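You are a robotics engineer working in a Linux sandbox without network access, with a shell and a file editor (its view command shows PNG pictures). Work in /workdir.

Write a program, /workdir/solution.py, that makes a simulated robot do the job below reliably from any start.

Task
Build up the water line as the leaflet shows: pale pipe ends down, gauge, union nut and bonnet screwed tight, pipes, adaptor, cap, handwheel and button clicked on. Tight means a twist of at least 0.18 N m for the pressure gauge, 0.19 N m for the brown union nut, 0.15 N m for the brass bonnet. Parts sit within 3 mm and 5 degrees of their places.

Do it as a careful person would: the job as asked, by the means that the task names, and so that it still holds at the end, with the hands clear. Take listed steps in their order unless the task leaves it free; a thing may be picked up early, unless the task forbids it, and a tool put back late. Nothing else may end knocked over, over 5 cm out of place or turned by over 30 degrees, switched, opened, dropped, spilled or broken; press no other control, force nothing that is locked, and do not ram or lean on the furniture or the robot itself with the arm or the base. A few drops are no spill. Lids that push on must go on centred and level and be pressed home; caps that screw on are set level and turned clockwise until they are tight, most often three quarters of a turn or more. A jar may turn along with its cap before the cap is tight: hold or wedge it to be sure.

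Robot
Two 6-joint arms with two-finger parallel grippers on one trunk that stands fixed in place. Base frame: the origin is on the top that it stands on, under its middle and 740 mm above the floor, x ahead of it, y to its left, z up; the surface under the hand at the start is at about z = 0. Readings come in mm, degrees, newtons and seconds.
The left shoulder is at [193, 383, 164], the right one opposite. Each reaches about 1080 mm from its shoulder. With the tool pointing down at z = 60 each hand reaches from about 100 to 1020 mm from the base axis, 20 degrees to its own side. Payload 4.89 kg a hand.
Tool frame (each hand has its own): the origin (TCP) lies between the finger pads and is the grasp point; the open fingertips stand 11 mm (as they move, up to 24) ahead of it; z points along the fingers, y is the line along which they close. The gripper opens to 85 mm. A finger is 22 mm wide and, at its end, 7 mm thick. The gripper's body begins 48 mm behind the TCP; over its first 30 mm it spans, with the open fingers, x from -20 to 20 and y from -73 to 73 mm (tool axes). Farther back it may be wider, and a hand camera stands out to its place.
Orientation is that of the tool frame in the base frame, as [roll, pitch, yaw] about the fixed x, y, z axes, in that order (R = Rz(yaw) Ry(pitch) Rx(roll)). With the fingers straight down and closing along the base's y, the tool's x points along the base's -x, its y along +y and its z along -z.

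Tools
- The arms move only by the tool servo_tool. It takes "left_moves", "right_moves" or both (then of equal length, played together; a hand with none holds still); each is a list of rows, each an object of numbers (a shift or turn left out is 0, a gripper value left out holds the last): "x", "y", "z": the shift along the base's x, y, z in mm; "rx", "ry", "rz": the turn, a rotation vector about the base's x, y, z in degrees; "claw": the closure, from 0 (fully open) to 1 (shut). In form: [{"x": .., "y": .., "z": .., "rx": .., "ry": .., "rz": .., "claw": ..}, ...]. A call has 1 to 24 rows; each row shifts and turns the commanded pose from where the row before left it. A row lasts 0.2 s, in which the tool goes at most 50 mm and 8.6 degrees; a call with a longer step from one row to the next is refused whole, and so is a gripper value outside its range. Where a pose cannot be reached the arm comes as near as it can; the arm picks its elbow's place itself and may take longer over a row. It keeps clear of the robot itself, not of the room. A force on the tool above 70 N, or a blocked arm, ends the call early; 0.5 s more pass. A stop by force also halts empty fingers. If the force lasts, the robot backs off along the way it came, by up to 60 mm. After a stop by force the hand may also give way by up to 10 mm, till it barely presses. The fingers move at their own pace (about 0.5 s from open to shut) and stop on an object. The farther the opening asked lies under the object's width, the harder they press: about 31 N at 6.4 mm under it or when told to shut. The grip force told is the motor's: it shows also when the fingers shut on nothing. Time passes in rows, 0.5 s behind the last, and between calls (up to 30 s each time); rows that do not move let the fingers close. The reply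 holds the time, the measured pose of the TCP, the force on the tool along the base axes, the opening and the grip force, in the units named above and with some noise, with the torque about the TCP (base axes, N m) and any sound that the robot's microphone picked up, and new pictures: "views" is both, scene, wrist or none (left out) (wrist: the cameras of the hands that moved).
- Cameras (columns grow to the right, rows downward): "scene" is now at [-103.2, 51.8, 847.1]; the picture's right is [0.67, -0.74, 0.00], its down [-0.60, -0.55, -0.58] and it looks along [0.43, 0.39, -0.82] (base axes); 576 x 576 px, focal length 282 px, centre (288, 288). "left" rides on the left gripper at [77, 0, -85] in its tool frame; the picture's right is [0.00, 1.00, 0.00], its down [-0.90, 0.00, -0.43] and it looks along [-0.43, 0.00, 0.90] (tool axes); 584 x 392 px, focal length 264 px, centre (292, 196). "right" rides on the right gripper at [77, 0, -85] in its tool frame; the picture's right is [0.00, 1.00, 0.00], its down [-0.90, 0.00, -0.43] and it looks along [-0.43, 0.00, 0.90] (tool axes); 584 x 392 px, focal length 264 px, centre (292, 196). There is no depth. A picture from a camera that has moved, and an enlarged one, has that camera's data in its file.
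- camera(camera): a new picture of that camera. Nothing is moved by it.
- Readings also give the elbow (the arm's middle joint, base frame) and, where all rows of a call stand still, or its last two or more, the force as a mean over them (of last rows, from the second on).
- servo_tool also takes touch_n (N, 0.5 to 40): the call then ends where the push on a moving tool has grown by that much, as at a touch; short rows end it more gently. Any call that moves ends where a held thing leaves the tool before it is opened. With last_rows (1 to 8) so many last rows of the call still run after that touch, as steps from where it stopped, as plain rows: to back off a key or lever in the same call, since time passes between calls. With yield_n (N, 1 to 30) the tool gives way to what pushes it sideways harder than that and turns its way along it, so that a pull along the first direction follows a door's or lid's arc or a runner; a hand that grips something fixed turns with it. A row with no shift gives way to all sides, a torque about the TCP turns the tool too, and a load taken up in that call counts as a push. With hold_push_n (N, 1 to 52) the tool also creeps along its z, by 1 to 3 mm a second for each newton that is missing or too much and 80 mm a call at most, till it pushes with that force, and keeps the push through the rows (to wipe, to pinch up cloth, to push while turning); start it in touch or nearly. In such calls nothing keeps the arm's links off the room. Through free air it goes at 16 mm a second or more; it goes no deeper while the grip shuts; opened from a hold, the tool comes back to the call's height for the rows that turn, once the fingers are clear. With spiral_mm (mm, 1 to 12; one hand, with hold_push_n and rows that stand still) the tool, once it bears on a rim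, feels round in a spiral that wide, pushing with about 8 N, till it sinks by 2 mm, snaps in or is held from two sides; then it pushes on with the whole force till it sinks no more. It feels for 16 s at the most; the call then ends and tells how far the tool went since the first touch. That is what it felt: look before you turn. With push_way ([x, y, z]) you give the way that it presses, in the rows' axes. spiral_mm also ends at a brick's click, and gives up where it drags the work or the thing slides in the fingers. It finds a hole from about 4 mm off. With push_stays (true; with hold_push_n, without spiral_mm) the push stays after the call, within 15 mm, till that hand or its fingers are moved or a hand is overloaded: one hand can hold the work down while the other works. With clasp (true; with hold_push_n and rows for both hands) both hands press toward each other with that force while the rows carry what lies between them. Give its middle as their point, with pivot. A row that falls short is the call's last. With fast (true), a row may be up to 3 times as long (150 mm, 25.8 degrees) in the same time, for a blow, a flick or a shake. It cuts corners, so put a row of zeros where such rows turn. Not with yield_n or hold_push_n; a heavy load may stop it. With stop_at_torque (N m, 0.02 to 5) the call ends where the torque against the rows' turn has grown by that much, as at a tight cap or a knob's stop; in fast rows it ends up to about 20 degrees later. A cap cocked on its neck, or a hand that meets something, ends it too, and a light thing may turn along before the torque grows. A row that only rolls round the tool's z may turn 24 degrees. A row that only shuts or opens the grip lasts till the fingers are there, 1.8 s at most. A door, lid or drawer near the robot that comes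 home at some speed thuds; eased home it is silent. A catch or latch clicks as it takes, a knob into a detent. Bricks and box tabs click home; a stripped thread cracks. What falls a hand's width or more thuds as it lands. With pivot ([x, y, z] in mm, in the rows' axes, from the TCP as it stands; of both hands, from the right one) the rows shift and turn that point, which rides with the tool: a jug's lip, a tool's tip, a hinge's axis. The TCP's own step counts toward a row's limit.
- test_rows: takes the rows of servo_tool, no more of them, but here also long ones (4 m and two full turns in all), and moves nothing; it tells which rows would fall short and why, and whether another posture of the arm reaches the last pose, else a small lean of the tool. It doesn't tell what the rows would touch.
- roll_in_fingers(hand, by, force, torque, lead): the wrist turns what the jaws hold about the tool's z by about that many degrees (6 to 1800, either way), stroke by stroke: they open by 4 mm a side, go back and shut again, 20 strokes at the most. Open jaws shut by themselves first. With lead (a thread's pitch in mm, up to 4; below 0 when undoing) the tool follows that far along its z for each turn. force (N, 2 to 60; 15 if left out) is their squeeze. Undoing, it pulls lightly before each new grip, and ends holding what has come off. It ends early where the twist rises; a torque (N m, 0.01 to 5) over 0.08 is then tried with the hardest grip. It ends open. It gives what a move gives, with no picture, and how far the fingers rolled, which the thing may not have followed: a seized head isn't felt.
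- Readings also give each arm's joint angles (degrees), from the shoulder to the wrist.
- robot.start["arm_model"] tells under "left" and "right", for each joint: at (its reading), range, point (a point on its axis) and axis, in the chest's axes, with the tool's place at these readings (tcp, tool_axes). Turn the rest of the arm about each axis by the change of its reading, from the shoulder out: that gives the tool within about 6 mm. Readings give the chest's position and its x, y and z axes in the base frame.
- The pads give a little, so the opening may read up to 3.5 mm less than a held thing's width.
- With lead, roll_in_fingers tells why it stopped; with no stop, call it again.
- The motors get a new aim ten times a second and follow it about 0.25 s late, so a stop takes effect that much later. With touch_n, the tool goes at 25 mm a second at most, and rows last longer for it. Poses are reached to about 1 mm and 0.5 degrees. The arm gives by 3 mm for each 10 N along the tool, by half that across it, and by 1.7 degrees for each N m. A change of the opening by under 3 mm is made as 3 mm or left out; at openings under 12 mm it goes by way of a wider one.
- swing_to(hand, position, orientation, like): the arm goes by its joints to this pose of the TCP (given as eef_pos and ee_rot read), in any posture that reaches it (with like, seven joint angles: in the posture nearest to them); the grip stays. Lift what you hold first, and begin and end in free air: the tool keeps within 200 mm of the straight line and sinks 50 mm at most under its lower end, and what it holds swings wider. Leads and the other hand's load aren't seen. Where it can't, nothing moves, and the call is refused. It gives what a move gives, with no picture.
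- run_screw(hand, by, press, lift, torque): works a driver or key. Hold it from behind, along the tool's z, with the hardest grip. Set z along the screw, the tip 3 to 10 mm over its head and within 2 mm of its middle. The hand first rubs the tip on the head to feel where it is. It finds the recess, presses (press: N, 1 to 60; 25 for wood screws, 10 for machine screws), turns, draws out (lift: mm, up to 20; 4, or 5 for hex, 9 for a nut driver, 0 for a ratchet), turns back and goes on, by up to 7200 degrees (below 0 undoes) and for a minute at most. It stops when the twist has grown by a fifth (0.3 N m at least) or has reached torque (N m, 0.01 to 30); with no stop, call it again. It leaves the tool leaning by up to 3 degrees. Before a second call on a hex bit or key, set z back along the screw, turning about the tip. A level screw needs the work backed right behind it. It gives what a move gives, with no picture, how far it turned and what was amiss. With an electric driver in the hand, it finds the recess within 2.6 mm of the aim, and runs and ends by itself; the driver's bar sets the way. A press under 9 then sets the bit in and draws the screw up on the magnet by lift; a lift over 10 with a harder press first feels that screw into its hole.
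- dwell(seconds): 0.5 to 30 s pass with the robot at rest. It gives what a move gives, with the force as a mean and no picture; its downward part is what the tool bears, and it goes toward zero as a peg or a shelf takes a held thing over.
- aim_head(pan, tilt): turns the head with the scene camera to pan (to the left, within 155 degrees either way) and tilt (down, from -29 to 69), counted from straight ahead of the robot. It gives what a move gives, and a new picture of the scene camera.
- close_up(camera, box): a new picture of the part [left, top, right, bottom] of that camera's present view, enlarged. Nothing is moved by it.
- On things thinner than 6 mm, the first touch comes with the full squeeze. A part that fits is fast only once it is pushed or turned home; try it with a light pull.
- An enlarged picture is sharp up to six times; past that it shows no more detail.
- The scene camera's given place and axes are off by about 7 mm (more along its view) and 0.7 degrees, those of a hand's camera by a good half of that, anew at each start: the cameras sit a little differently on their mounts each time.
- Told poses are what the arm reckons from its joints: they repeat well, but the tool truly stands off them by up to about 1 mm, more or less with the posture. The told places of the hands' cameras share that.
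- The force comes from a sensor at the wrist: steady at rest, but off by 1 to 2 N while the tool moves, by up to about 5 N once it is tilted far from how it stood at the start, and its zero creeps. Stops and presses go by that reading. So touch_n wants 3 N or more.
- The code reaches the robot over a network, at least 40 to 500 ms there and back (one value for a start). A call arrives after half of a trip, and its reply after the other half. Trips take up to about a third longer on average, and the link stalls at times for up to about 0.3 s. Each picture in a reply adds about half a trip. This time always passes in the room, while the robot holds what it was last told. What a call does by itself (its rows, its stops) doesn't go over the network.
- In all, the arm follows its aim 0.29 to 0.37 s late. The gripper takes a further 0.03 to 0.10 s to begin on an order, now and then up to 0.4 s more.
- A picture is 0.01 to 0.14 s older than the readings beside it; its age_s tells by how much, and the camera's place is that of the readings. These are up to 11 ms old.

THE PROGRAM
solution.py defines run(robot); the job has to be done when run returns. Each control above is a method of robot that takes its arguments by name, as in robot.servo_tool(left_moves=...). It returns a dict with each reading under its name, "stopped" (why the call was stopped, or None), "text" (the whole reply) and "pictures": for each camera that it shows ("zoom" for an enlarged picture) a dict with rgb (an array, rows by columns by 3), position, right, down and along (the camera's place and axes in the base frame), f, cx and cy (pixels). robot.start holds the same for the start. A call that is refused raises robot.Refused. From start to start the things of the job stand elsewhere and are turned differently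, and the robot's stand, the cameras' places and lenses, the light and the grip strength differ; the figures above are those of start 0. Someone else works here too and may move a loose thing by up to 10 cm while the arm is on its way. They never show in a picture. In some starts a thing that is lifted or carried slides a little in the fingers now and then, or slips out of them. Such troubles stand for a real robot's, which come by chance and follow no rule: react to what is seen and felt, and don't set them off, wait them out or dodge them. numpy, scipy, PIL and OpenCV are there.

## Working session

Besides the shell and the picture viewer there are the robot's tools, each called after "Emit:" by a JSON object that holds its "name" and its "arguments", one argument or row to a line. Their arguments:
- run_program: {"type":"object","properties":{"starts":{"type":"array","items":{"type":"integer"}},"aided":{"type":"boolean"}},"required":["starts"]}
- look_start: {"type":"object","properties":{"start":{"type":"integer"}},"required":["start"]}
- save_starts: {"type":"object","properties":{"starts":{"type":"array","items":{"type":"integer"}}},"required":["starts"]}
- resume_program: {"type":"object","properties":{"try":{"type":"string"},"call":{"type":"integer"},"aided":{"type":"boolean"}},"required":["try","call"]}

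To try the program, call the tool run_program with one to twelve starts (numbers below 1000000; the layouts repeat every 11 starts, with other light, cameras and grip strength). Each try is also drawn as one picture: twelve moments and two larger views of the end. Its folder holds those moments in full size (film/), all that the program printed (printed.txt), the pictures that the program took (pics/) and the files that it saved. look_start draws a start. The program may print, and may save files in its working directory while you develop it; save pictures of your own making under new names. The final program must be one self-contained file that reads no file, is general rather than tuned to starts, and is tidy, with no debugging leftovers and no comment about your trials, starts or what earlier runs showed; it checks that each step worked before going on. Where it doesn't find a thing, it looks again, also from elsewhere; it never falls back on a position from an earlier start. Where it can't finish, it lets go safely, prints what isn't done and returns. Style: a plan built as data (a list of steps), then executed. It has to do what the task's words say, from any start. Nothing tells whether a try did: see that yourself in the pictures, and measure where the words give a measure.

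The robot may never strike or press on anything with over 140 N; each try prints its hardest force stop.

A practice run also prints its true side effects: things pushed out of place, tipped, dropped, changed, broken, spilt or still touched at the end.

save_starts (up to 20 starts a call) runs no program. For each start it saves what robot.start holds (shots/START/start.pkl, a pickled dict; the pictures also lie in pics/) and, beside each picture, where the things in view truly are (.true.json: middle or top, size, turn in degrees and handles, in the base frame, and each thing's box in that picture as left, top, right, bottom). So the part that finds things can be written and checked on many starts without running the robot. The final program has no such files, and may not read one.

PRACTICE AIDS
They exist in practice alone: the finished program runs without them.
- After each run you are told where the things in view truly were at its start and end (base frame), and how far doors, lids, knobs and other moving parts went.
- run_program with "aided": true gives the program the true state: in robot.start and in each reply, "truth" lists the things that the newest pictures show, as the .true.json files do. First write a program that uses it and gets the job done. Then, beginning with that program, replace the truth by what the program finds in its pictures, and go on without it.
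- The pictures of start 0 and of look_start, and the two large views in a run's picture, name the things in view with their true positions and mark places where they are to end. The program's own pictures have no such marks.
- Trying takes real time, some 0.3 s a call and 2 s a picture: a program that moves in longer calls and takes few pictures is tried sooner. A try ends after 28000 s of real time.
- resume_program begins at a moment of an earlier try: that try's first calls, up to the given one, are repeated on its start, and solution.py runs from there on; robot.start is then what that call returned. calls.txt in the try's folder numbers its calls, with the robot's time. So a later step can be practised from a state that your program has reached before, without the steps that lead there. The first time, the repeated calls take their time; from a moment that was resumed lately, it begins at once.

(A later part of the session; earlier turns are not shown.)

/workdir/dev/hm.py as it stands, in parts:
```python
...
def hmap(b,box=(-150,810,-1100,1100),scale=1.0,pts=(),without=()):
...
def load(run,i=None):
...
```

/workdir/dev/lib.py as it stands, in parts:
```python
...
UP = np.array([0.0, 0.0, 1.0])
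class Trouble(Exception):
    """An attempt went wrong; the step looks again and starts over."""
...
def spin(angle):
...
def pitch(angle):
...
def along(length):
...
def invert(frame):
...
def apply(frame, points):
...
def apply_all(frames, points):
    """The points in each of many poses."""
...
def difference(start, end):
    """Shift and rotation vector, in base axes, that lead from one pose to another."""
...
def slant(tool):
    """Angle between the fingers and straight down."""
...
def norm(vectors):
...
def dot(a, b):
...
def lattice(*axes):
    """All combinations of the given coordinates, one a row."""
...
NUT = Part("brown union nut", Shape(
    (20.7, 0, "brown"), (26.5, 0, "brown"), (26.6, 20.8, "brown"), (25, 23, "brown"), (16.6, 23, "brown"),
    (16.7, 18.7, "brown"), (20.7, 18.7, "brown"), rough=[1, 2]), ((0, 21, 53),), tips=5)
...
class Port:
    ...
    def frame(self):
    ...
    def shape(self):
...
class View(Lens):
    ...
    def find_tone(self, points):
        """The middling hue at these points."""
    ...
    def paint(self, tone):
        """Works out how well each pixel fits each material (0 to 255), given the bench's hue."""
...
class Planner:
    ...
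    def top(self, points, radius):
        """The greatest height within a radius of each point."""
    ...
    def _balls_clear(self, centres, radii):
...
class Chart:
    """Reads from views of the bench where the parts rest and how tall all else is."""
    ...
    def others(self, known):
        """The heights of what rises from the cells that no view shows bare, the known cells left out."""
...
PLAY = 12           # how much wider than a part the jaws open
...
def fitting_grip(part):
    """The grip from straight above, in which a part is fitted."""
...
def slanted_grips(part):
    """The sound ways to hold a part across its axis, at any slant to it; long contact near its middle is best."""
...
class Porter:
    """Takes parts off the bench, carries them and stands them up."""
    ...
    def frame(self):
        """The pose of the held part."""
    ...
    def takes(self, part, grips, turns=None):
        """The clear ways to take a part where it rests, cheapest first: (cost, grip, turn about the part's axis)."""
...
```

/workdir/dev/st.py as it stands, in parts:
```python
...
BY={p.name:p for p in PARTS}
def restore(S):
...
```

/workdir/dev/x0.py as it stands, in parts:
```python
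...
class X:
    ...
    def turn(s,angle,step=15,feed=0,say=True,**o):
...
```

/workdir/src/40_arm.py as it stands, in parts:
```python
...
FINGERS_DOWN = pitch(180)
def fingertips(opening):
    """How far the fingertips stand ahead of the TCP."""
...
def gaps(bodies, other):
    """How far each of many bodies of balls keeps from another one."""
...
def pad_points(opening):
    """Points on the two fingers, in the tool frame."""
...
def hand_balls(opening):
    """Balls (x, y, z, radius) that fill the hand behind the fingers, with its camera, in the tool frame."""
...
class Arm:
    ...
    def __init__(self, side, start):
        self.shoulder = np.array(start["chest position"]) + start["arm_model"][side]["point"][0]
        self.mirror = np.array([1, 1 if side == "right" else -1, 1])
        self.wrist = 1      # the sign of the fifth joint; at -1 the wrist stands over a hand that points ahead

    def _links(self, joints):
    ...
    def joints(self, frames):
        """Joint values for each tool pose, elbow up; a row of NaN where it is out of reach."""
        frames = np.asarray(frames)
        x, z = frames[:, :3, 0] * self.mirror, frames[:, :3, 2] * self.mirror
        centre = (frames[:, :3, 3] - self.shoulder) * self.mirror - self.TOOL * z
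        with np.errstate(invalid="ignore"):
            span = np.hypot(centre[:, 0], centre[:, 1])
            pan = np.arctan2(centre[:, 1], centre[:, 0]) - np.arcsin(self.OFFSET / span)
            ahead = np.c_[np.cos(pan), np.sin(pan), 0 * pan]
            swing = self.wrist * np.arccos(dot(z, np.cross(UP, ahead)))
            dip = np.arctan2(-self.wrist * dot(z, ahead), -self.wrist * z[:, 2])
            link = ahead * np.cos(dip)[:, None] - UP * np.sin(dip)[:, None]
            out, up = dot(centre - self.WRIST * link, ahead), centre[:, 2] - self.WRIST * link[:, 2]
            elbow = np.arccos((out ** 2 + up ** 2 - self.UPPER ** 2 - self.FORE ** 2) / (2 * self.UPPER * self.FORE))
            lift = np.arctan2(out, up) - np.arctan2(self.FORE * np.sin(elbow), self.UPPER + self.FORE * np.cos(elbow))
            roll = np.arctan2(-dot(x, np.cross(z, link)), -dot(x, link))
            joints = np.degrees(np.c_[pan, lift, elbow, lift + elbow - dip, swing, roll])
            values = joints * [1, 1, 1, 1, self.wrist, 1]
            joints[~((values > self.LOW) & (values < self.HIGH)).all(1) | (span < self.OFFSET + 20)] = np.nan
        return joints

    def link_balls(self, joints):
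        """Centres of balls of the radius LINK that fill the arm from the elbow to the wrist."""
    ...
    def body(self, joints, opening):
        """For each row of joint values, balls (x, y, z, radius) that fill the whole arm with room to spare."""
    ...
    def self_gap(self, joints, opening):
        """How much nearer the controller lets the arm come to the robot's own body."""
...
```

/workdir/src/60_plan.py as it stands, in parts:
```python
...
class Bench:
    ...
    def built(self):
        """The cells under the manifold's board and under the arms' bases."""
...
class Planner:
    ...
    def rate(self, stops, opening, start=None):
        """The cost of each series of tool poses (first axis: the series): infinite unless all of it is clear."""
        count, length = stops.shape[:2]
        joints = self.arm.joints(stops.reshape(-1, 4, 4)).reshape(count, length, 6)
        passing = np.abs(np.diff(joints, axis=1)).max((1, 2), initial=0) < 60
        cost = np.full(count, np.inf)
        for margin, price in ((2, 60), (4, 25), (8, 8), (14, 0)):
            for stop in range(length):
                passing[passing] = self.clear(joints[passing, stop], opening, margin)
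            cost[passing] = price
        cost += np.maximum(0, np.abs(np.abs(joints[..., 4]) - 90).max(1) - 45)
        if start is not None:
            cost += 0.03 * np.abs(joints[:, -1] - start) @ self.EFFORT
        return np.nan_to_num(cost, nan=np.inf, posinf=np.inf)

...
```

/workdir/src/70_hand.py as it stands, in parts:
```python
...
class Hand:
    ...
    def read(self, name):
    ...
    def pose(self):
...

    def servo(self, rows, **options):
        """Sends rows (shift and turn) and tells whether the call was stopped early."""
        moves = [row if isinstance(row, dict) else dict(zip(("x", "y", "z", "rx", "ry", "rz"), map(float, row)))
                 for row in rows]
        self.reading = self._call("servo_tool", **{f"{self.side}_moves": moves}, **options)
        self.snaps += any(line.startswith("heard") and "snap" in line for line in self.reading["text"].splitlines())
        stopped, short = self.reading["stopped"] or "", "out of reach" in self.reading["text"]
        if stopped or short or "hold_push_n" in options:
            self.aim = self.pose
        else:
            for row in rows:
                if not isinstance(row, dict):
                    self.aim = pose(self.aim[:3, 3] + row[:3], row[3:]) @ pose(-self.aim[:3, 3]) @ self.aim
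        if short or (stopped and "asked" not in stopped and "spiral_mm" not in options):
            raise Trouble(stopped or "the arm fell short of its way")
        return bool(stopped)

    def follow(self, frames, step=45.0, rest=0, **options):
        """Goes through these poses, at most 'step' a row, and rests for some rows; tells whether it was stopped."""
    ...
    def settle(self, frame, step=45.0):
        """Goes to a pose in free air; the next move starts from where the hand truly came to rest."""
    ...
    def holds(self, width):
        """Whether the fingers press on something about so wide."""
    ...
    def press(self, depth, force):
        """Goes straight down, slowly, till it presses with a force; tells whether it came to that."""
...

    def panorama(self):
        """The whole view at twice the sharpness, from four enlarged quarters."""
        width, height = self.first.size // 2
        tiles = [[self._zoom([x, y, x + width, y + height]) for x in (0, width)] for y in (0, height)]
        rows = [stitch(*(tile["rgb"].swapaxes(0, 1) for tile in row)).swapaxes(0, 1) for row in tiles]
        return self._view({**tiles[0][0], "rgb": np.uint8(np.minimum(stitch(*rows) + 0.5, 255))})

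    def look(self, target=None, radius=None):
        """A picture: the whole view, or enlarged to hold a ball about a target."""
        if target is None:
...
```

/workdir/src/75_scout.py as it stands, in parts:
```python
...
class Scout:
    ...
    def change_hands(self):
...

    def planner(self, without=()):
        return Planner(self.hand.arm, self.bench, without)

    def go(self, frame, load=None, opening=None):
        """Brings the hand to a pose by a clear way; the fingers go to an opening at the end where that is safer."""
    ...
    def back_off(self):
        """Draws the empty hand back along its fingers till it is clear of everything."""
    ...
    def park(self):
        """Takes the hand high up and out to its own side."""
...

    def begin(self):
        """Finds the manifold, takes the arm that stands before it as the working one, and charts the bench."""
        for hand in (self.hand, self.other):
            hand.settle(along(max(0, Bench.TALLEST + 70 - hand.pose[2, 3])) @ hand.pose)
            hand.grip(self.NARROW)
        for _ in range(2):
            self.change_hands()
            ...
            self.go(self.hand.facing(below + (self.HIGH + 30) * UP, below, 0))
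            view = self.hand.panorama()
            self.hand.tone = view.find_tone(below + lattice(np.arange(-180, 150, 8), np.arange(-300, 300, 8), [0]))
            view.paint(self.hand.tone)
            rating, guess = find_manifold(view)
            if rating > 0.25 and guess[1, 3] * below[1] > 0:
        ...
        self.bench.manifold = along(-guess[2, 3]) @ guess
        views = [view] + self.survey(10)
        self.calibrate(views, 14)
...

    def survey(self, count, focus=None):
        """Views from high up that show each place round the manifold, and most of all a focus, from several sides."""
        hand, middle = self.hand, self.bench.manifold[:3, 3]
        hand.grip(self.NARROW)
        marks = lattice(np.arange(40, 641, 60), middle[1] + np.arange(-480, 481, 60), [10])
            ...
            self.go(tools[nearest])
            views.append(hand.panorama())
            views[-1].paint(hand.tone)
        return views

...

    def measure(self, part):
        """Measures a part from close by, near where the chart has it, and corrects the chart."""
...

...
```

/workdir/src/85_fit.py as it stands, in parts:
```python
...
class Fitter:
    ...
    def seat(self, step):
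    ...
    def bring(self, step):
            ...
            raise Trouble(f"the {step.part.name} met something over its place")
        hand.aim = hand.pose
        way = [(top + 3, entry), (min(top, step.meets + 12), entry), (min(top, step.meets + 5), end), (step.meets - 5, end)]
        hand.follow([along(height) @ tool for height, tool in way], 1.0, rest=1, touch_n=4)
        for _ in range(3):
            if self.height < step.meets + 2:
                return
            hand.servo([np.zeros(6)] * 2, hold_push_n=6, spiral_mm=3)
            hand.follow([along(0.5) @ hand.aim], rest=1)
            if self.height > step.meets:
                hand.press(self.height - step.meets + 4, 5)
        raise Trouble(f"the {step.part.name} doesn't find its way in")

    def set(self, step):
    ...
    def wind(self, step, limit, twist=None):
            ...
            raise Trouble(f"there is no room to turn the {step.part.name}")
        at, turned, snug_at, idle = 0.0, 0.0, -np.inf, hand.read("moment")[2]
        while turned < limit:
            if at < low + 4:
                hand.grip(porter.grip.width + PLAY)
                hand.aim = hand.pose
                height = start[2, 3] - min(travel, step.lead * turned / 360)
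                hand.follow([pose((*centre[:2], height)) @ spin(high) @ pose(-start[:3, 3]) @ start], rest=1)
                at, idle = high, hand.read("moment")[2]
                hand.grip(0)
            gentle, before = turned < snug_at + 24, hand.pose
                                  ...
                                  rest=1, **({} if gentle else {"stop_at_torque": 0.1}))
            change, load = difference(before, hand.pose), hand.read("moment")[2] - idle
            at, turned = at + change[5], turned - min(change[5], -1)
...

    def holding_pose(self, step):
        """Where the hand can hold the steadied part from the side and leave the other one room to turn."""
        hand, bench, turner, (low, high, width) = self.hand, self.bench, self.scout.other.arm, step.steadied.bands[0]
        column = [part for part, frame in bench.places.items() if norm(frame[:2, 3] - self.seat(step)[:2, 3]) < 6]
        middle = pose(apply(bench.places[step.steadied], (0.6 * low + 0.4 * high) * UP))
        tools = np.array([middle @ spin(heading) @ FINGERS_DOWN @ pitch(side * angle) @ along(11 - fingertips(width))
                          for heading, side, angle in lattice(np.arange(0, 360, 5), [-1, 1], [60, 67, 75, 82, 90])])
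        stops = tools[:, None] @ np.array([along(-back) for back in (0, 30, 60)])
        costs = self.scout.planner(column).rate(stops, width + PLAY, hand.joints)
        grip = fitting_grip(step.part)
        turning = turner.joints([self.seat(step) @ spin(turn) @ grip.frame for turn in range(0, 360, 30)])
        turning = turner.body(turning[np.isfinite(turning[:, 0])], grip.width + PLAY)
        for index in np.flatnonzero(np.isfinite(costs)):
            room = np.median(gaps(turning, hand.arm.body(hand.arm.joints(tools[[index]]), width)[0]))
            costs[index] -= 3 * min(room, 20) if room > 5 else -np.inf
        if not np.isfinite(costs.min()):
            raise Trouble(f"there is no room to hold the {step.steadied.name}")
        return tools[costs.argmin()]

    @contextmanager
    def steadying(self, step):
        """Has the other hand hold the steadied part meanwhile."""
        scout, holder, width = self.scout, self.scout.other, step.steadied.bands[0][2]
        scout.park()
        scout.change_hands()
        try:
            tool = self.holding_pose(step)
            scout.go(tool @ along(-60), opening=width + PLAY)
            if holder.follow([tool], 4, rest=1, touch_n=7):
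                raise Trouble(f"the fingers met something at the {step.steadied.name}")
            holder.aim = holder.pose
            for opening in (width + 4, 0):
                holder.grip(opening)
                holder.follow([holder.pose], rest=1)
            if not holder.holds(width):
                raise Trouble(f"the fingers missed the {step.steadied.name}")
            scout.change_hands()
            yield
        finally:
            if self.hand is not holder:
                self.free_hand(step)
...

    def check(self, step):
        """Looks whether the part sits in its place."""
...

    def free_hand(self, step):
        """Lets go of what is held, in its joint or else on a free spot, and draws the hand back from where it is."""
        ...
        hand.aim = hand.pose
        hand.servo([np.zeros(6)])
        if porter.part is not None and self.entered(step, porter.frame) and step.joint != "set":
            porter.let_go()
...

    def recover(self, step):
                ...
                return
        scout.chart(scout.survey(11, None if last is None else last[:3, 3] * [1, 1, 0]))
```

```bash
cd /workdir; python3 - <<'EOF'
import re
def sub(path, old, new, count=1):
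    s=open(path).read(); assert s.count(old)>=1,(path,old); open(path,'w').write(s.replace(old,new,count))
F='src/85_fit.py'
# wind
sub(F,'''                hand.grip(porter.grip.width + PLAY)
                hand.aim = hand.pose
                height = start[2, 3] - min(travel, step.lead * turned / 360)
                hand.follow([pose((*centre[:2], height)) @ spin(high) @ pose(-start[:3, 3]) @ start], rest=1)
                at, idle = high, hand.read("moment")[2]
''','''                hand.grip(porter.grip.width + PLAY)
                height = start[2, 3] - min(travel, step.lead * turned / 360)
                hand.follow([pose((*centre[:2], height)) @ spin(high) @ pose(-start[:3, 3]) @ start], rest=1)
                at, idle, hand.aim = high, hand.twist(centre), hand.pose
''')
sub(F,'''at, turned, snug_at, idle = 0.0, 0.0, -np.inf, hand.read("moment")[2]''','''at, turned, snug_at, idle = 0.0, 0.0, -np.inf, hand.twist(centre)''')
sub(F,'''change, load = difference(before, hand.pose), hand.read("moment")[2] - idle''','''change, load = difference(before, hand.pose), hand.twist(centre) - idle''')
sub('src/70_hand.py','''    def servo(self, rows, **options):''','''    def twist(self, centre):
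        """The torque on the hand about the upright line through a point, in N m."""
        return float(self.read("moment")[2] + np.cross(self.pose[:3, 3] - centre, self.read("ft_force"))[2] / 1000)

    def servo(self, rows, **options):''')
sub(F,'''        hand.aim = hand.pose
        hand.servo([np.zeros(6)])
        if porter.part''','''        hand.servo([np.zeros(6)])
        if porter.part''')
# bring
sub(F,'''        for _ in range(3):
            if self.height < step.meets + 2:
                return
            hand.servo([np.zeros(6)] * 2, hold_push_n=6, spiral_mm=3)
            hand.follow([along(0.5) @ hand.aim], rest=1)
            if self.height > step.meets:
                hand.press(self.height - step.meets + 4, 5)
        raise Trouble(f"the {step.part.name} doesn't find its way in")
''','''        for leeway in (2, 3, 4, 4):
            if self.height < step.meets + leeway:
                return
            hand.servo([np.zeros(6)] * 2, hold_push_n=6, spiral_mm=3)
            hand.follow([along(0.5) @ hand.aim], rest=1)
            if self.height > step.meets:
                hand.press(self.height - step.meets + 4, 5)
        raise Trouble(f"the {step.part.name} doesn't find its way in")
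''')
s=open(F).read()
a=s.index('    def holding_pose'); b=s.index('    def check(')
s=s[:a]+'''    def holding_pose(self, step):
        """Where the hand can hold the steadied part from the side and leave the other one room to turn."""
        hand, bench, turner, (low, high, width) = self.hand, self.bench, self.scout.other.arm, step.steadied.bands[0]
        column = [part for part, frame in bench.places.items() if norm(frame[:2, 3] - self.seat(step)[:2, 3]) < 6]
        middle = pose(apply(bench.places[step.steadied], (0.6 * low + 0.4 * high) * UP))
        tools = np.array([middle @ spin(heading) @ FINGERS_DOWN @ pitch(side * angle) @ along(11 - fingertips(width))
                          for heading, side, angle in lattice(np.arange(0, 360, 4), [-1, 1], np.arange(54, 91, 3))])
        stops = tools[:, None] @ np.array([along(-back) for back in (0, 30, 60)])
        costs = self.scout.planner(column).rate(stops, width + PLAY, hand.joints)
        grip = fitting_grip(step.part)
        turning = turner.joints([self.seat(step) @ spin(turn) @ grip.frame for turn in range(0, 360, 15)])
        turning = turner.body(turning[np.isfinite(turning[:, 0])], grip.width + PLAY)
        for index in np.flatnonzero(np.isfinite(costs)):
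            free = np.sum(gaps(turning, hand.arm.body(hand.arm.joints(tools[[index]]), width)[0]) > 6)
            costs[index] -= 6 * min(free, 16) if free > 4 else -np.inf
        if not np.isfinite(costs.min()):
            raise Trouble(f"there is no room to hold the {step.steadied.name}")
        return tools[costs.argmin()]

    @contextmanager
    def steadying(self, step):
        """Has the other hand hold the steadied part meanwhile."""
        scout, width = self.scout, step.steadied.bands[0][2]
        self.hand.settle(along(50) @ self.hand.pose)
        try:
            with scout.other_hand() as holder:
                scout.chart_approach()
                tool = self.holding_pose(step)
                scout.go(tool @ along(-60), opening=width + PLAY)
                if holder.follow([tool], 4, rest=1, touch_n=7):
                    raise Trouble(f"the fingers met something at the {step.steadied.name}")
                for opening in (width + 4, 0):
                    holder.grip(opening)
                    holder.follow([holder.pose], rest=1)
                if not holder.holds(width):
                    raise Trouble(f"the fingers missed the {step.steadied.name}")
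            yield
        finally:
            self.free_hand(step)
            with scout.other_hand() as holder:
                holder.grip(width + PLAY)
                scout.back_off()
                scout.park()

'''+s[b:]
open(F,'w').write(s)
S='src/75_scout.py'
sub(S,'''    def planner(self, without=()):''','''    @contextmanager
    def other_hand(self):
        """Makes the idle hand the working one for a while."""
        self.change_hands()
        try:
            yield self.hand
        finally:
            self.change_hands()

    def planner(self, without=()):''')
sub(S,'''            view = self.hand.panorama()
            self.hand.tone = view.find_tone(below + lattice(np.arange(-180, 150, 8), np.arange(-300, 300, 8), [0]))
            view.paint(self.hand.tone)
            rating''','''            view = self.panorama()
            rating''')
sub(S,'''    def begin(self):''','''    def panorama(self):
        """A painted view of the bench; the first of each camera tells it the bench's hue."""
        hand, view = self.hand, self.hand.panorama()
        if hand.tone is None:
            hand.tone = view.find_tone(lattice(np.arange(160, 490, 8), np.arange(-720, 720, 8), [0]))
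        view.paint(hand.tone)
        return view

    def begin(self):''')
sub(S,'''        views = [view] + self.survey(10)''','''        views = [view] + self.survey(10, self.bench.manifold[:3, 3])''')
sub(S,'''    def survey(self, count, focus=None):
        """Views from high up that show each place round the manifold, and most of all a focus, from several sides."""
        hand, middle = self.hand, self.bench.manifold[:3, 3]
''','''    def survey(self, count, middle, focus=None):
        """Views from high up that show each place round a middle, and most of all a focus, from several sides."""
        hand = self.hand
''')
sub(S,'''            views.append(hand.panorama())
            views[-1].paint(hand.tone)
''','''            views.append(self.panorama())
''')
sub(S,'''    def measure(self, part):''','''    def chart_approach(self):
        """Adds to the chart how tall things are between the manifold and the arm that stands aside from it."""
        bench = self.bench
        views = self.survey(6, bench.manifold[:3, 3] * [1, 0.5, 1] + self.hand.arm.shoulder * [0, 0.5, 0])
        bench.others = np.minimum(bench.others, Chart(bench, views).others(bench.built()))

    def measure(self, part):''')
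sub(F,'''scout.survey(11, None if''','''scout.survey(11, bench.manifold[:3, 3], None if''')
A='src/40_arm.py'
sub(A,'''        self.wrist = 1      # the sign of the fifth joint; at -1 the wrist stands over a hand that points ahead
''','')
sub(A,'''self.wrist * np.arccos(dot(z, np.cross(UP, ahead)))''','''np.arccos(dot(z, np.cross(UP, ahead)))''')
sub(A,'''np.arctan2(-self.wrist * dot(z, ahead), -self.wrist * z[:, 2])''','''np.arctan2(-dot(z, ahead), -z[:, 2])''')
sub(A,'''            values = joints * [1, 1, 1, 1, self.wrist, 1]
            joints[~((values > self.LOW) & (values < self.HIGH))''','''            joints[~((joints > self.LOW) & (joints < self.HIGH))''')
sub('src/60_plan.py','np.abs(np.abs(joints[..., 4]) - 90)','np.abs(joints[..., 4] - 90)')
EOF
dev/build.sh dev/d0.py; cat runs/032_start5/log.txt | grep -n -E "STEP|TROUBLE|chart" | cut -c1-420; head -30 dev/show.py
```

```text
1:127  chart {'adaptor': (466, 639, 90), 'nut': (263, 529, 0), 'pipe': (299, 745, 90), 'button': (294, 159, 0), 'handwheel': (271, 380, 0), 'cap': (232, 637, 0), 'gauge': (152, 651, 0), 'bonnet': (518, 123, 90), 'tail': (344, 633, 0), 'jumper': (408, 272, 0), 'gasket': (403, 502, 0), 'washer': (475, 489, 0), 'dome': (219, 138, 0)} 
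3:127 STEP brass jumper call 92
10:193 STEP black union gasket call 112
18:238 STEP long brown pipe call 133
30:314 STEP brass bonnet call 169
45:553 STEP brown union tail call 274
49:565 TROUBLE Trouble('the fingers missed the brown union tail') call 279 ['do', 'bring', 'fetch', 'take']
50:631  chart {'button': (293, 159, 0), 'adaptor': (466, 639, 90), 'cap': (232, 637, 0), 'nut': (263, 529, 0), 'pipe': (468, 352, 90), 'handwheel': (270, 380, 0), 'tail': (403, 704, 0), 'gauge': (152, 651, 0), 'washer': (475, 489, 0), 'dome': (219, 139, 0)} 
60:689 STEP blue adaptor call 359
75:795 STEP chrome cover dome call 410
83:846 STEP brown union nut call 431
84:846 TROUBLE Trouble("the brown union nut can't be gripped where it lies") call 431 ['do', 'bring', 'fetch', 'plan_standing']
85:912  chart {'button': (293, 159, 0), 'cap': (232, 637, 0), 'nut': (263, 529, 0), 'handwheel': (271, 380, 0), 'pipe': (467, 353, 90), 'gauge': (152, 650, 0), 'washer': (474, 489, 0)} 
87:912 TROUBLE Trouble("the brown union nut can't be gripped where it lies") call 489 ['do', 'bring', 'fetch', 'plan_standing']
88:994  chart {'button': (293, 158, 0), 'cap': (232, 637, 0), 'nut': (262, 529, 0), 'handwheel': (270, 380, 0), 'pipe': (467, 352, 90), 'gauge': (152, 650, 0), 'washer': (475, 489, 0)} 
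90:994 TROUBLE Trouble("the brown union nut can't be gripped where it lies") call 547 ['do', 'bring', 'fetch', 'plan_standing']
91:1074  chart {'button': (293, 159, 0), 'cap': (232, 636, 0), 'handwheel': (271, 380, 0), 'nut': (263, 529, 0), 'pipe': (466, 352, 90), 'gauge': (152, 650, 0), 'washer': (475, 489, 0)} 
93:1074 TROUBLE Trouble("the brown union nut can't be gripped where it lies") call 605 ['do', 'bring', 'fetch', 'plan_standing']
94:1157  chart {'button': (293, 158, 0), 'cap': (232, 636, 0), 'pipe': (467, 353, 90), 'gauge': (152, 650, 0), 'handwheel': (271, 380, 0), 'nut': (263, 529, 0), 'washer': (475, 489, 0)} 
96:1157 TROUBLE Trouble("the brown union nut can't be gripped where it lies") call 663 ['do', 'bring', 'fetch', 'plan_standing']
97:1235  chart {'button': (293, 159, 0), 'cap': (232, 637, 0), 'pipe': (467, 352, 90), 'handwheel': (271, 380, 0), 'gauge': (152, 650, 0), 'nut': (263, 530, 0), 'washer': (475, 489, 0)} 
99:1235 TROUBLE Trouble("the brown union nut can't be gripped where it lies") call 721 ['do', 'bring', 'fetch', 'plan_standing']
100:1318  chart {'button': (293, 159, 0), 'cap': (232, 636, 0), 'gauge': (152, 649, 0), 'nut': (264, 529, 0), 'handwheel': (271, 380, 0), 'pipe': (467, 352, 90), 'washer': (475, 489, 0)} 
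102:1318 TROUBLE Trouble("the brown union nut can't be gripped where it lies") call 779 ['do', 'bring', 'fetch', 'plan_standing']
103:1399  chart {'button': (293, 158, 0), 'cap': (232, 637, 0), 'handwheel': (271, 380, 0), 'gauge': (152, 650, 0), 'nut': (262, 529, 0), 'pipe': (467, 352, 90), 'washer': (474, 489, 0)} 
105:1399 TROUBLE Trouble("the brown union nut can't be gripped where it lies") call 837 ['do', 'bring', 'fetch', 'plan_standing']
106:1481  chart {'button': (293, 159, 0), 'cap': (232, 637, 0), 'gauge': (152, 650, 0), 'pipe': (467, 352, 90), 'handwheel': (270, 380, 0), 'nut': (263, 529, 0), 'washer': (474, 489, 0)} 
import sys,pickle
from lib import *
from mont import mont
from draw import overlay
N={p.name:p for p in PARTS}
def view(d):
    v=View.__new__(View); v.rgb=d['rgb']; v.told=d['told']; v.tool=d['tool']; v.opening=d['opening']; v.widened={}
    Lens.__init__(v,d["frame"],d["focal"],d["centre"],np.array(d["rgb"].shape[1::-1]),d["tool"],d["opening"]); return v
if __name__=='__main__':
    S=pickle.load(open(sys.argv[1],'rb')); S=[d for d in S if any(k in d['tag']+':'+d.get('part','') for k in sys.argv[2].split(','))]
    ov=len(sys.argv)<5
    ims=[(overlay(view(d),N[d['part']].shape,d['fit']) if ov and 'fit' in d else d['rgb']) for d in S]
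    if len(sys.argv)>3 and sys.argv[3]!='-': ims=[i[:,60:-60] for i in ims]
    mont(ims,int(sys.argv[3]) if len(sys.argv)>3 and sys.argv[3]!='-' else 3,'/tmp/a.png',labels=[d['tag']+' '+d.get('part','') for d in S])
```

```bash
cd /workdir/dev; cat > g1.py <<'EOF'
from hm import *
SS=load('032_start5'); print([(S['call'],len(S['fitted'])) for S in SS])
i=next(k for k,S in enumerate(SS) if len(S['fitted'])==7)
r,s=restore(SS[i]); b=s.bench; p=Porter(s)
print(b.manifold[:3,3], b.places[NUT][:3,3])
cv2.imwrite('/tmp/a.png',hmap(b,(100,520,300,760),3))
t=p.takes(NUT,slanted_grips(NUT)); print(len(t),len(slanted_grips(NUT)))
P=s.planner([NUT]); fr=b.places[NUT]
for g in [fitting_grip(NUT)]:
  for turn in range(0,360,15):
    T=fr@spin(turn)@g.frame; J=s.hand.arm.joints([T])
    if not np.isfinite(J[0,0]): print(turn,'unreach'); continue
    op=g.width+PLAY; hb=hand_balls(op)
    tips=apply(T,pad_points(op)); c=apply(T,hb[:,:3])
    print(turn,'self %.0f'%s.hand.arm.self_gap(J,op)[0],'tips',(tips[:,2]-.7>P.top(tips,2)).all(),'hand',[k for k in range(len(hb)) if not P._balls_clear(c[None,k:k+1],hb[k:k+1,3]+2)[0]],'links',P._balls_clear(s.hand.arm.link_balls(J),np.array(74.))[0])
EOF
python3 g1.py
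```

```text
[(92, 0), (112, 1), (133, 2), (169, 3), (274, 4), (279, 4), (359, 5), (410, 6), (431, 7), (431, 7), (489, 7), (547, 7), (605, 7), (663, 7), (721, 7), (779, 7), (837, 7)]
[340.07 424.1   -0.45] [263.   529.    -0.45]
0 1537
0 self -17 tips True hand [42, 43, 44, 45] links True
15 self -17 tips True hand [42, 43] links True
30 self -17 tips True hand [] links True
45 self -17 tips False hand [] links True
60 self -17 tips False hand [22, 23, 24] links True
75 self -17 tips False hand [15, 16, 17, 21, 22, 23, 24] links True
90 self -17 tips False hand [14, 15, 16, 17, 21, 22, 23, 24] links True
105 self -17 tips False hand [14, 15, 16, 17, 22] links True
120 self -17 tips False hand [15] links True
135 self -17 tips False hand [34, 35] links True
150 self -17 tips False hand [34, 35, 38, 39] links True
165 self -17 tips True hand [34, 35, 36, 37, 38, 39, 40, 41] links True
180 self -17 tips True hand [34, 35, 36, 37, 38, 39, 40, 41] links True
195 self -17 tips True hand [36, 37, 40, 41] links True
210 self -17 tips True hand [36, 37] links True
225 self -17 tips False hand [] links True
240 unreach
255 self -17 tips False hand [0, 1, 2, 3, 8, 9, 10] links True
270 self -17 tips False hand [0, 1, 2, 3, 7, 8, 9, 10] links True
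285 self -17 tips False hand [1, 7, 8, 9, 10] links True
300 self -17 tips False hand [8] links True
315 self -17 tips False hand [] links True
330 self -17 tips False hand [44, 45] links True
345 self -17 tips True hand [44, 45] links True
```

View /tmp/a.png

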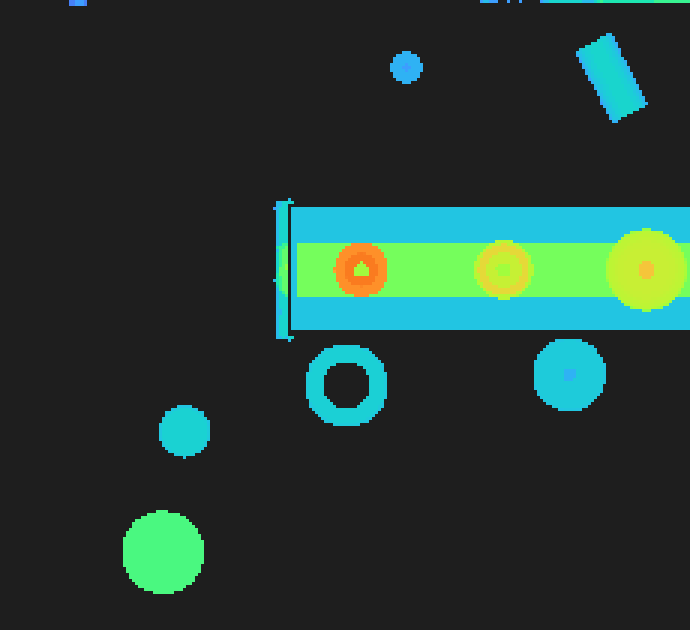

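```bash
cd /workdir/dev; cat > g1.py <<'EOF'
from hm import *
from collections import Counter
SS=load('032_start5')
i=next(k for k,S in enumerate(SS) if len(S['fitted'])==7)
r,s=restore(SS[i]); b=s.bench; p=Porter(s)
P=s.planner([NUT]); fr=b.places[NUT]; arm=s.hand.arm
G=slanted_grips(NUT); op=53+PLAY; hb=hand_balls(op)
opts=[(g,t,fr@spin(t)@g.frame) for g in G for t in range(0,360,5)]
opts=[o for o in opts if slant(o[2])<66]
T=np.array([o[2] for o in opts]); J=arm.joints(T); ok=np.isfinite(J[:,0]); print(len(T),ok.sum())
sg=np.full(len(T),-99.); sg[ok]=arm.self_gap(J[ok],op)
tips=apply_all(T,pad_points(op)); c=apply_all(T,hb[:,:3])
tp=(tips[...,2]-.7>P.top(tips,2)).all(1); hd=P._balls_clear(c,hb[:,3]+2)
print('self',(sg>-2).sum(),'tips',tp.sum(),'hand',hd.sum(),'tips&hand',(tp&hd).sum(),'all',(tp&hd&(sg>-2)).sum())
m=tp&hd&ok
for k in np.flatnonzero(m)[np.argsort(-sg[m])][:12]: print(opts[k][1],'slant %.0f'%slant(T[k]),T[k][:3,2],T[k][:3,0],'sg %.0f'%sg[k],J[k].round())
m=tp&(sg>-2)
print(Counter((opts[k][1],round(slant(T[k])),round(T[k][2,0],1)) for k in np.flatnonzero(m)))
EOF
python3 g1.py; grep -n -i "nut" /workdir/dev/e3.py /workdir/dev/e4.py | head -20
```

```text
39384 20419
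self 16481 tips 6800 hand 8222 tips&hand 2631 all 9
125 slant 52 [ 0.46 -0.65 -0.61] [ 0.35 -0.5   0.79] sg 26 [-100.   -2.  150.   99.   71.   16.]
125 slant 52 [ 0.46 -0.65 -0.61] [ 0.35 -0.5   0.79] sg 25 [-100.   -3.  150.   98.   70.   16.]
125 slant 37 [ 0.35 -0.5  -0.79] [ 0.46 -0.65  0.61] sg 18 [-95. -17. 154. 104.  72.  25.]
130 slant 52 [ 0.51 -0.61 -0.61] [ 0.39 -0.47  0.79] sg 15 [-104.   -4.  153.  100.   69.   17.]
130 slant 52 [ 0.51 -0.61 -0.61] [ 0.39 -0.47  0.79] sg 15 [-104.   -4.  153.   99.   69.   17.]
130 slant 52 [ 0.51 -0.61 -0.61] [ 0.39 -0.47  0.79] sg 14 [-104.   -5.  152.   98.   69.   17.]
135 slant 52 [ 0.56 -0.56 -0.61] [ 0.43 -0.43  0.79] sg 5 [-108.   -7.  155.   99.   69.   17.]
135 slant 52 [ 0.56 -0.56 -0.61] [ 0.43 -0.43  0.79] sg 4 [-107.   -8.  155.   99.   68.   18.]
135 slant 37 [ 0.43 -0.43 -0.79] [ 0.56 -0.56  0.61] sg 1 [-102.  -22.  158.  103.   70.   28.]
140 slant 45 [ 0.54 -0.45 -0.71] [ 0.54 -0.45  0.71] sg -4 [-109.  -19.  159.   99.   68.   23.]
140 slant 45 [ 0.54 -0.45 -0.71] [ 0.54 -0.45  0.71] sg -4 [-109.  -18.  159.  100.   69.   23.]
140 slant 52 [ 0.61 -0.51 -0.61] [ 0.47 -0.39  0.79] sg -6 [-112.  -10.  157.   98.   68.   18.]
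Counter({(160, 8, np.float64(-0.1)): 17, (165, 8, np.float64(-0.1)): 17, (170, 7, np.float64(-0.1)): 17, (175, 7, np.float64(-0.1)): 17, (180, 8, np.float64(-0.1)): 17, (185, 8, np.float64(-0.1)): 17, (190, 8, np.float64(-0.1)): 17, (195, 8, np.float64(-0.1)): 17, (200, 7, np.float64(-0.1)): 17, (205, 7, np.float64(-0.1)): 17, (210, 7, np.float64(-0.1)): 17, (215, 7, np.float64(-0.1)): 17, (0, 8, np.float64(0.1)): 17, (5, 7, np.float64(0.1)): 17, (10, 8, np.float64(0.1)): 17, (15, 8, np.float64(0.1)): 17, (20, 8, np.float64(0.1)): 17, (25, 8, np.float64(0.1)): 17, (30, 8, np.float64(0.1)): 17, (35, 8, np.float64(0.1)): 17, (340, 8, np.float64(0.1)): 17, (345, 8, np.float64(0.1)): 17, (350, 8, np.float64(0.1)): 17, (355, 7, np.float64(0.1)): 17, (160, 15, np.float64(-0.3)): 16, (165, 15, np.float64(-0.3)): 16, (170, 15, np.float64(-0.3)): 16, (175, 15, np.float64(-0.3)): 16, (180, 15, np.float64(-0.3)): 16, (185, 15, np.float64(-0.3)): 16, (190, 15, np.float64(-0.3)): 16, (195, 15, np.float64(-0.3)): 16, (200, 15, np.float64(-0.3)): 16, (205, 15, np.float64(-0.3)): 16, (210, 15, np.float64(-0.3)): 16, (0, 15, np.float64(0.3)): 16, (5, 15, np.float64(0.3)): 16, (10, 15, np.float64(0.3)): 16, (15, 15, np.float64(0.3)): 16, (20, 15, np.float64(0.3)): 16, (25, 15, np.float64(0.3)): 16, (30, 15, np.float64(0.3)): 16, (340, 15, np.float64(0.3)): 16, (345, 15, np.float64(0.3)): 16, (350, 15, np.float64(0.3)): 16, (355, 15, np.float64(0.3)): 16, (165, 22, np.float64(-0.4)): 15, (170, 22, np.float64(-0.4)): 15, (175, 22, np.float64(-0.4)): 15, (180, 22, np.float64(-0.4)): 15, (185, 22, np.float64(-0.4)): 15, (190, 22, np.float64(-0.4)): 15, (195, 22, np.float64(-0.4)): 15, (200, 22, np.float64(-0.4)): 15, (205, 22, np.float64(-0.4)): 15, (210, 22, np.float64(-0.4)): 15, (0, 22, np.float64(0.4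)): 15, (5, 22, np.float64(0.4)): 15, (10, 22, np.float64(0.4)): 15, (15, 22, np.float64(0.4)): 15, (20, 23, np.float64(0.4)): 15, (25, 22, np.float64(0.4)): 15, (30, 22, np.float64(0.4)): 15, (345, 22, np.float64(0.4)): 15, (350, 22, np.float64(0.4)): 15, (355, 22, np.float64(0.4)): 15, (175, 37, np.float64(-0.6)): 14, (180, 38, np.float64(-0.6)): 14, (185, 38, np.float64(-0.6)): 14, (190, 38, np.float64(-0.6)): 14, (195, 38, np.float64(-0.6)): 14, (200, 37, np.float64(-0.6)): 14, (0, 37, np.float64(0.6)): 14, (5, 37, np.float64(0.6)): 14, (10, 37, np.float64(0.6)): 14, (15, 37, np.float64(0.6)): 14, (20, 38, np.float64(0.6)): 14, (355, 37, np.float64(0.6)): 14, (195, 53, np.float64(-0.8)): 14, (15, 52, np.float64(0.8)): 14, (165, 30, np.float64(-0.5)): 14, (170, 30, np.float64(-0.5)): 14, (175, 30, np.float64(-0.5)): 14, (180, 30, np.float64(-0.5)): 14, (185, 30, np.float64(-0.5)): 14, (190, 30, np.float64(-0.5)): 14, (195, 30, np.float64(-0.5)): 14, (200, 30, np.float64(-0.5)): 14, (205, 30, np.float64(-0.5)): 14, (0, 30, np.float64(0.5)): 14, (5, 30, np.float64(0.5)): 14, (10, 30, np.float64(0.5)): 14, (15, 30, np.float64(0.5)): 14, (20, 30, np.float64(0.5)): 14, (25, 30, np.float64(0.5)): 14, (345, 30, np.float64(0.5)): 14, (350, 30, np.float64(0.5)): 14, (355, 30, np.float64(0.5)): 14, (215, 15, np.float64(-0.3)): 14, (35, 15, np.float64(0.3)): 14, (160, 23, np.float64(-0.4)): 14, (340, 23, np.float64(0.4)): 14, (170, 37, np.float64(-0.6)): 13, (350, 37, np.float64(0.6)): 13, (185, 53, np.float64(-0.8)): 13, (190, 53, np.float64(-0.8)): 13, (5, 52, np.float64(0.8)): 13, (10, 52, np.float64(0.8)): 13, (155, 8, np.float64(-0.1)): 13, (335, 8, np.float64(0.1)): 13, (180, 45, np.float64(-0.7)): 13, (185, 45, np.float64(-0.7)): 13, (190, 45, np.float64(-0.7)): 13, (195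, 45, np.float64(-0.7)): 13, (200, 45, np.float64(-0.7)): 13, (0, 45, np.float64(0.7)): 13, (5, 45, np.float64(0.7)): 13, (10, 45, np.float64(0.7)): 13, (15, 45, np.float64(0.7)): 13, (20, 45, np.float64(0.7)): 13, (205, 37, np.float64(-0.6)): 12, (25, 37, np.float64(0.6)): 12, (200, 52, np.float64(-0.8)): 12, (20, 52, np.float64(0.8)): 12, (210, 30, np.float64(-0.5)): 12, (30, 30, np.float64(0.5)): 12, (175, 45, np.float64(-0.7)): 12, (355, 45, np.float64(0.7)): 12, (180, 53, np.float64(-0.8)): 12, (0, 52, np.float64(0.8)): 12, (215, 30, np.float64(-0.5)): 11, (35, 30, np.float64(0.5)): 11, (215, 22, np.float64(-0.4)): 11, (35, 22, np.float64(0.4)): 11, (190, 60, np.float64(-0.9)): 11, (10, 60, np.float64(0.9)): 11, (165, 38, np.float64(-0.6)): 10, (210, 37, np.float64(-0.6)): 10, (30, 37, np.float64(0.6)): 10, (345, 37, np.float64(0.6)): 10, (205, 52, np.float64(-0.8)): 10, (25, 52, np.float64(0.8)): 10, (160, 30, np.float64(-0.5)): 10, (340, 30, np.float64(0.5)): 10, (185, 60, np.float64(-0.9)): 10, (5, 60, np.float64(0.9)): 10, (165, 45, np.float64(-0.7)): 10, (170, 45, np.float64(-0.7)): 10, (345, 45, np.float64(0.7)): 10, (350, 45, np.float64(0.7)): 10, (195, 60, np.float64(-0.9)): 10, (15, 60, np.float64(0.9)): 10, (205, 45, np.float64(-0.7)): 9, (25, 45, np.float64(0.7)): 9, (175, 52, np.float64(-0.8)): 9, (355, 52, np.float64(0.8)): 9, (200, 60, np.float64(-0.9)): 9, (20, 60, np.float64(0.9)): 9, (215, 37, np.float64(-0.6)): 8, (35, 37, np.float64(0.6)): 8, (155, 15, np.float64(-0.3)): 8, (335, 15, np.float64(0.3)): 8, (210, 52, np.float64(-0.8)): 8, (30, 52, np.float64(0.8)): 8, (35, 52, np.float64(0.8)): 8, (180, 60, np.float64(-0.9)): 8, (0, 60, np.float64(0.9)): 8, (170, 52, np.float64(-0.8)): 8, (350, 52, np.float64(0.8)): 8, (160, 38, np.float64(-0.6)): 7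, (340, 38, np.float64(0.6)): 7, (210, 45, np.float64(-0.7)): 7, (215, 45, np.float64(-0.7)): 7, (30, 45, np.float64(0.7)): 7, (35, 45, np.float64(0.7)): 7, (205, 60, np.float64(-0.9)): 7, (25, 60, np.float64(0.9)): 7, (30, 60, np.float64(0.9)): 7, (165, 53, np.float64(-0.8)): 7, (345, 52, np.float64(0.8)): 7, (155, 23, np.float64(-0.4)): 6, (335, 22, np.float64(0.4)): 6, (220, 30, np.float64(-0.5)): 6, (40, 30, np.float64(0.5)): 6, (160, 45, np.float64(-0.7)): 6, (340, 45, np.float64(0.7)): 6, (220, 22, np.float64(-0.4)): 6, (40, 22, np.float64(0.4)): 6, (175, 60, np.float64(-0.9)): 6, (355, 60, np.float64(0.9)): 6, (320, 60, np.float64(-0.9)): 6, (35, 60, np.float64(0.9)): 5, (160, 53, np.float64(-0.8)): 5, (340, 52, np.float64(0.8)): 5, (320, 53, np.float64(-0.8)): 5, (170, 60, np.float64(-0.9)): 5, (350, 60, np.float64(0.9)): 5, (220, 8, np.float64(-0.1)): 4, (40, 8, np.float64(0.1)): 4, (215, 52, np.float64(-0.8)): 4, (155, 38, np.float64(-0.6)): 4, (335, 37, np.float64(0.6)): 4, (155, 30, np.float64(-0.5)): 4, (335, 30, np.float64(0.5)): 4, (220, 38, np.float64(-0.6)): 4, (40, 37, np.float64(0.6)): 4, (40, 52, np.float64(0.8)): 4, (40, 45, np.float64(0.7)): 4, (160, 60, np.float64(-0.9)): 4, (340, 60, np.float64(0.9)): 4, (325, 60, np.float64(-0.9)): 4, (165, 60, np.float64(-0.9)): 4, (345, 60, np.float64(0.9)): 4, (155, 45, np.float64(-0.7)): 3, (335, 45, np.float64(0.7)): 3, (220, 15, np.float64(-0.3)): 3, (40, 15, np.float64(0.3)): 3, (155, 60, np.float64(-0.9)): 3, (335, 60, np.float64(0.9)): 3, (310, 53, np.float64(-0.8)): 3, (130, 52, np.float64(0.8)): 3, (310, 60, np.float64(-0.9)): 3, (130, 60, np.float64(0.9)): 3, (155, 53, np.float64(-0.8)): 3, (335, 52, np.float64(0.8)): 3, (40, 60, np.float64(0.9)): 3, (45, 60, np.float64(0.9)): 3, (135, 38, np.float64(-0.6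)): 2, (45, 37, np.float64(0.6)): 2, (315, 37, np.float64(0.6)): 2, (220, 45, np.float64(-0.7)): 2, (45, 45, np.float64(0.7)): 2, (150, 38, np.float64(-0.6)): 2, (330, 37, np.float64(0.6)): 2, (315, 60, np.float64(-0.9)): 2, (150, 30, np.float64(-0.5)): 2, (330, 30, np.float64(0.5)): 2, (135, 60, np.float64(0.9)): 2, (135, 60, np.float64(-0.9)): 2, (145, 8, np.float64(-0.1)): 2, (325, 8, np.float64(0.1)): 2, (315, 53, np.float64(-0.8)): 2, (135, 52, np.float64(0.8)): 2, (305, 53, np.float64(-0.8)): 2, (125, 52, np.float64(0.8)): 2, (140, 38, np.float64(-0.6)): 1, (320, 38, np.float64(0.6)): 1, (145, 15, np.float64(-0.3)): 1, (325, 15, np.float64(0.3)): 1, (150, 22, np.float64(-0.4)): 1, (330, 22, np.float64(0.4)): 1, (150, 15, np.float64(-0.3)): 1, (225, 8, np.float64(-0.1)): 1, (45, 8, np.float64(0.1)): 1, (330, 15, np.float64(0.3)): 1, (145, 53, np.float64(-0.8)): 1, (45, 52, np.float64(0.8)): 1, (325, 52, np.float64(0.8)): 1, (315, 38, np.float64(-0.6)): 1, (135, 37, np.float64(0.6)): 1, (305, 38, np.float64(-0.6)): 1, (125, 37, np.float64(0.6)): 1, (150, 53, np.float64(-0.8)): 1, (330, 52, np.float64(0.8)): 1, (130, 60, np.float64(-0.9)): 1, (145, 60, np.float64(-0.9)): 1, (50, 60, np.float64(0.9)): 1, (325, 60, np.float64(0.9)): 1, (225, 22, np.float64(-0.4)): 1, (45, 22, np.float64(0.4)): 1})
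/workdir/dev/e3.py:15:    T={'strainer':([475,490],0,19,11),'gasket':([403,503],0,36,6),'tail':([344,634],90,33,25),'jumper':([407,274],0,6,18),'dome':([219,141],-90,52,8),'adaptor':([465,640],85,34,3),'bonnet':([520.5,124],137,27,3),'nut':([263,529],0,54,12),'gauge':([152,650],90,53,36),'short':([467,354],27,25,3),'wheel':([271,381],0,47,14),'cap':([232,636],90,33,14),'button':([293,160],0,17,7)}
```

```bash
cd /workdir/dev; cat > g2.py <<'EOF'
from hm import *
G=pickle.load(open('gt.pkl','rb'))
print(type(G), list(G.keys()) if isinstance(G,dict) else len(G)); g=G[0]; print(g.keys() if isinstance(g,dict) else [type(x) for x in g])
EOF
python3 g2.py; head -c 900 /workdir/shots/0/*scene*.true.json; ls /workdir/shots/0
```

```text
<class 'dict'> [0, 1, 2, 3, 4, 5, 6, 7, 8, 9, 10]
dict_keys(['mount', 'manifold', 'places', 'side'])
pics
start.pklhead: cannot open '/workdir/shots/0/*scene*.true.json' for reading: No such file or directory
```

```bash
cd /workdir/dev; cat > g2.py <<'EOF'
from hm import *
G=pickle.load(open('gt.pkl','rb'))
A=[]
for n,g in G.items():
    M=g['manifold']; base=np.array([60,420 if g['side']=='left' else -420])
    for name,f in g['places'].items():
        p=BY[name] if isinstance(name,str) else name
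        sk=apply(invert(M)@f,p.skin); gap=norm(np.maximum(np.abs(sk[:,:2])-[40,140],0)).min(); c=apply(f,p.shape.middle)
        A.append((n,p.name,c[0],c[1]-M[1,3],gap,norm(c[:2]-base),c[1]))
    print(n,g['side'],M[:2,3].round(),np.degrees(np.arctan2(M[1,0],M[0,0])).round(),len(g['places']))
X=np.array([a[2:] for a in A]); print(np.percentile(X,[0,2,10,50,90,98,100],axis=0).round())
for a in sorted(A,key=lambda a:a[4])[:30]: print(a[0],a[1],np.round(a[2:]))
EOF
python3 g2.py
```

```text
0 left [290. 374.] 0.0 14
1 right [ 341. -275.] 0.0 14
2 left [341. 326.] 0.0 14
3 left [339. 425.] 0.0 14
4 left [341. 424.] -0.0 14
5 left [340. 424.] 0.0 14
6 left [341. 326.] 0.0 14
7 left [339. 425.] 0.0 14
8 right [ 340. -275.] 0.0 14
9 left [340. 425.] 0.0 14
10 right [ 290. -325.] 0.0 14
[[  61. -344.    5.  116. -669.]
 [ 101. -301.    7.  130. -543.]
 [ 151. -253.   13.  177. -334.]
 [ 292.   41.   71.  350.  306.]
 [ 453.  278.  179.  466.  662.]
 [ 518.  340.  213.  551.  746.]
 [ 579.  378.  226.  658.  796.]]
5 black union gasket [403.  78.   5. 353. 502.]
6 pressure gauge [413.  75.   6. 354. 401.]
5 red handwheel [271. -44.   6. 214. 380.]
9 brass bonnet [ 276. -111.    6.  241.  314.]
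8 brown union tail [ 407.   50.    8.  398. -225.]
9 brass jumper [398. -41.   9. 340. 385.]
0 brass jumper [232. -58.   9. 201. 317.]
2 blue adaptor [402. 168.  10. 350. 494.]
5 brown union nut [263. 104.  10. 230. 529.]
9 brown union nut [263.  76.  11. 219. 501.]
4 chrome cover dome [418. -82.  11. 366. 343.]
6 blue adaptor [415. -51.  11. 383. 275.]
10 white test cap [ 331.  168.   11.  377. -158.]
8 brown union nut [ 261.  -94.   13.  208. -369.]
7 white test cap [407.  29.  13. 349. 454.]
1 long brown pipe [ 245.   57.   13.  274. -218.]
3 brown union nut [419.   5.  13. 359. 430.]
8 chrome cover dome [ 420.  -47.   14.  373. -322.]
2 short brown pipe [423. -76.  14. 401. 250.]
2 blue index button [405.  52.  15. 347. 378.]
1 white test cap [ 413.  125.   16.  444. -150.]
0 blue adaptor [367. -53.  17. 323. 321.]
3 red handwheel [ 387. -180.   18.  371.  245.]
1 brown union nut [ 290. -184.   19.  234. -459.]
6 brass jumper [ 362. -169.   20.  400.  157.]
5 brass jumper [ 407. -151.   20.  377.  273.]
10 red handwheel [ 206.    1.   21.  174. -324.]
3 brown union tail [258.  47.  22. 205. 472.]
9 blue adaptor [423.  31.  24. 365. 456.]
10 black union gasket [ 211.  158.   25.  294. -168.]
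```

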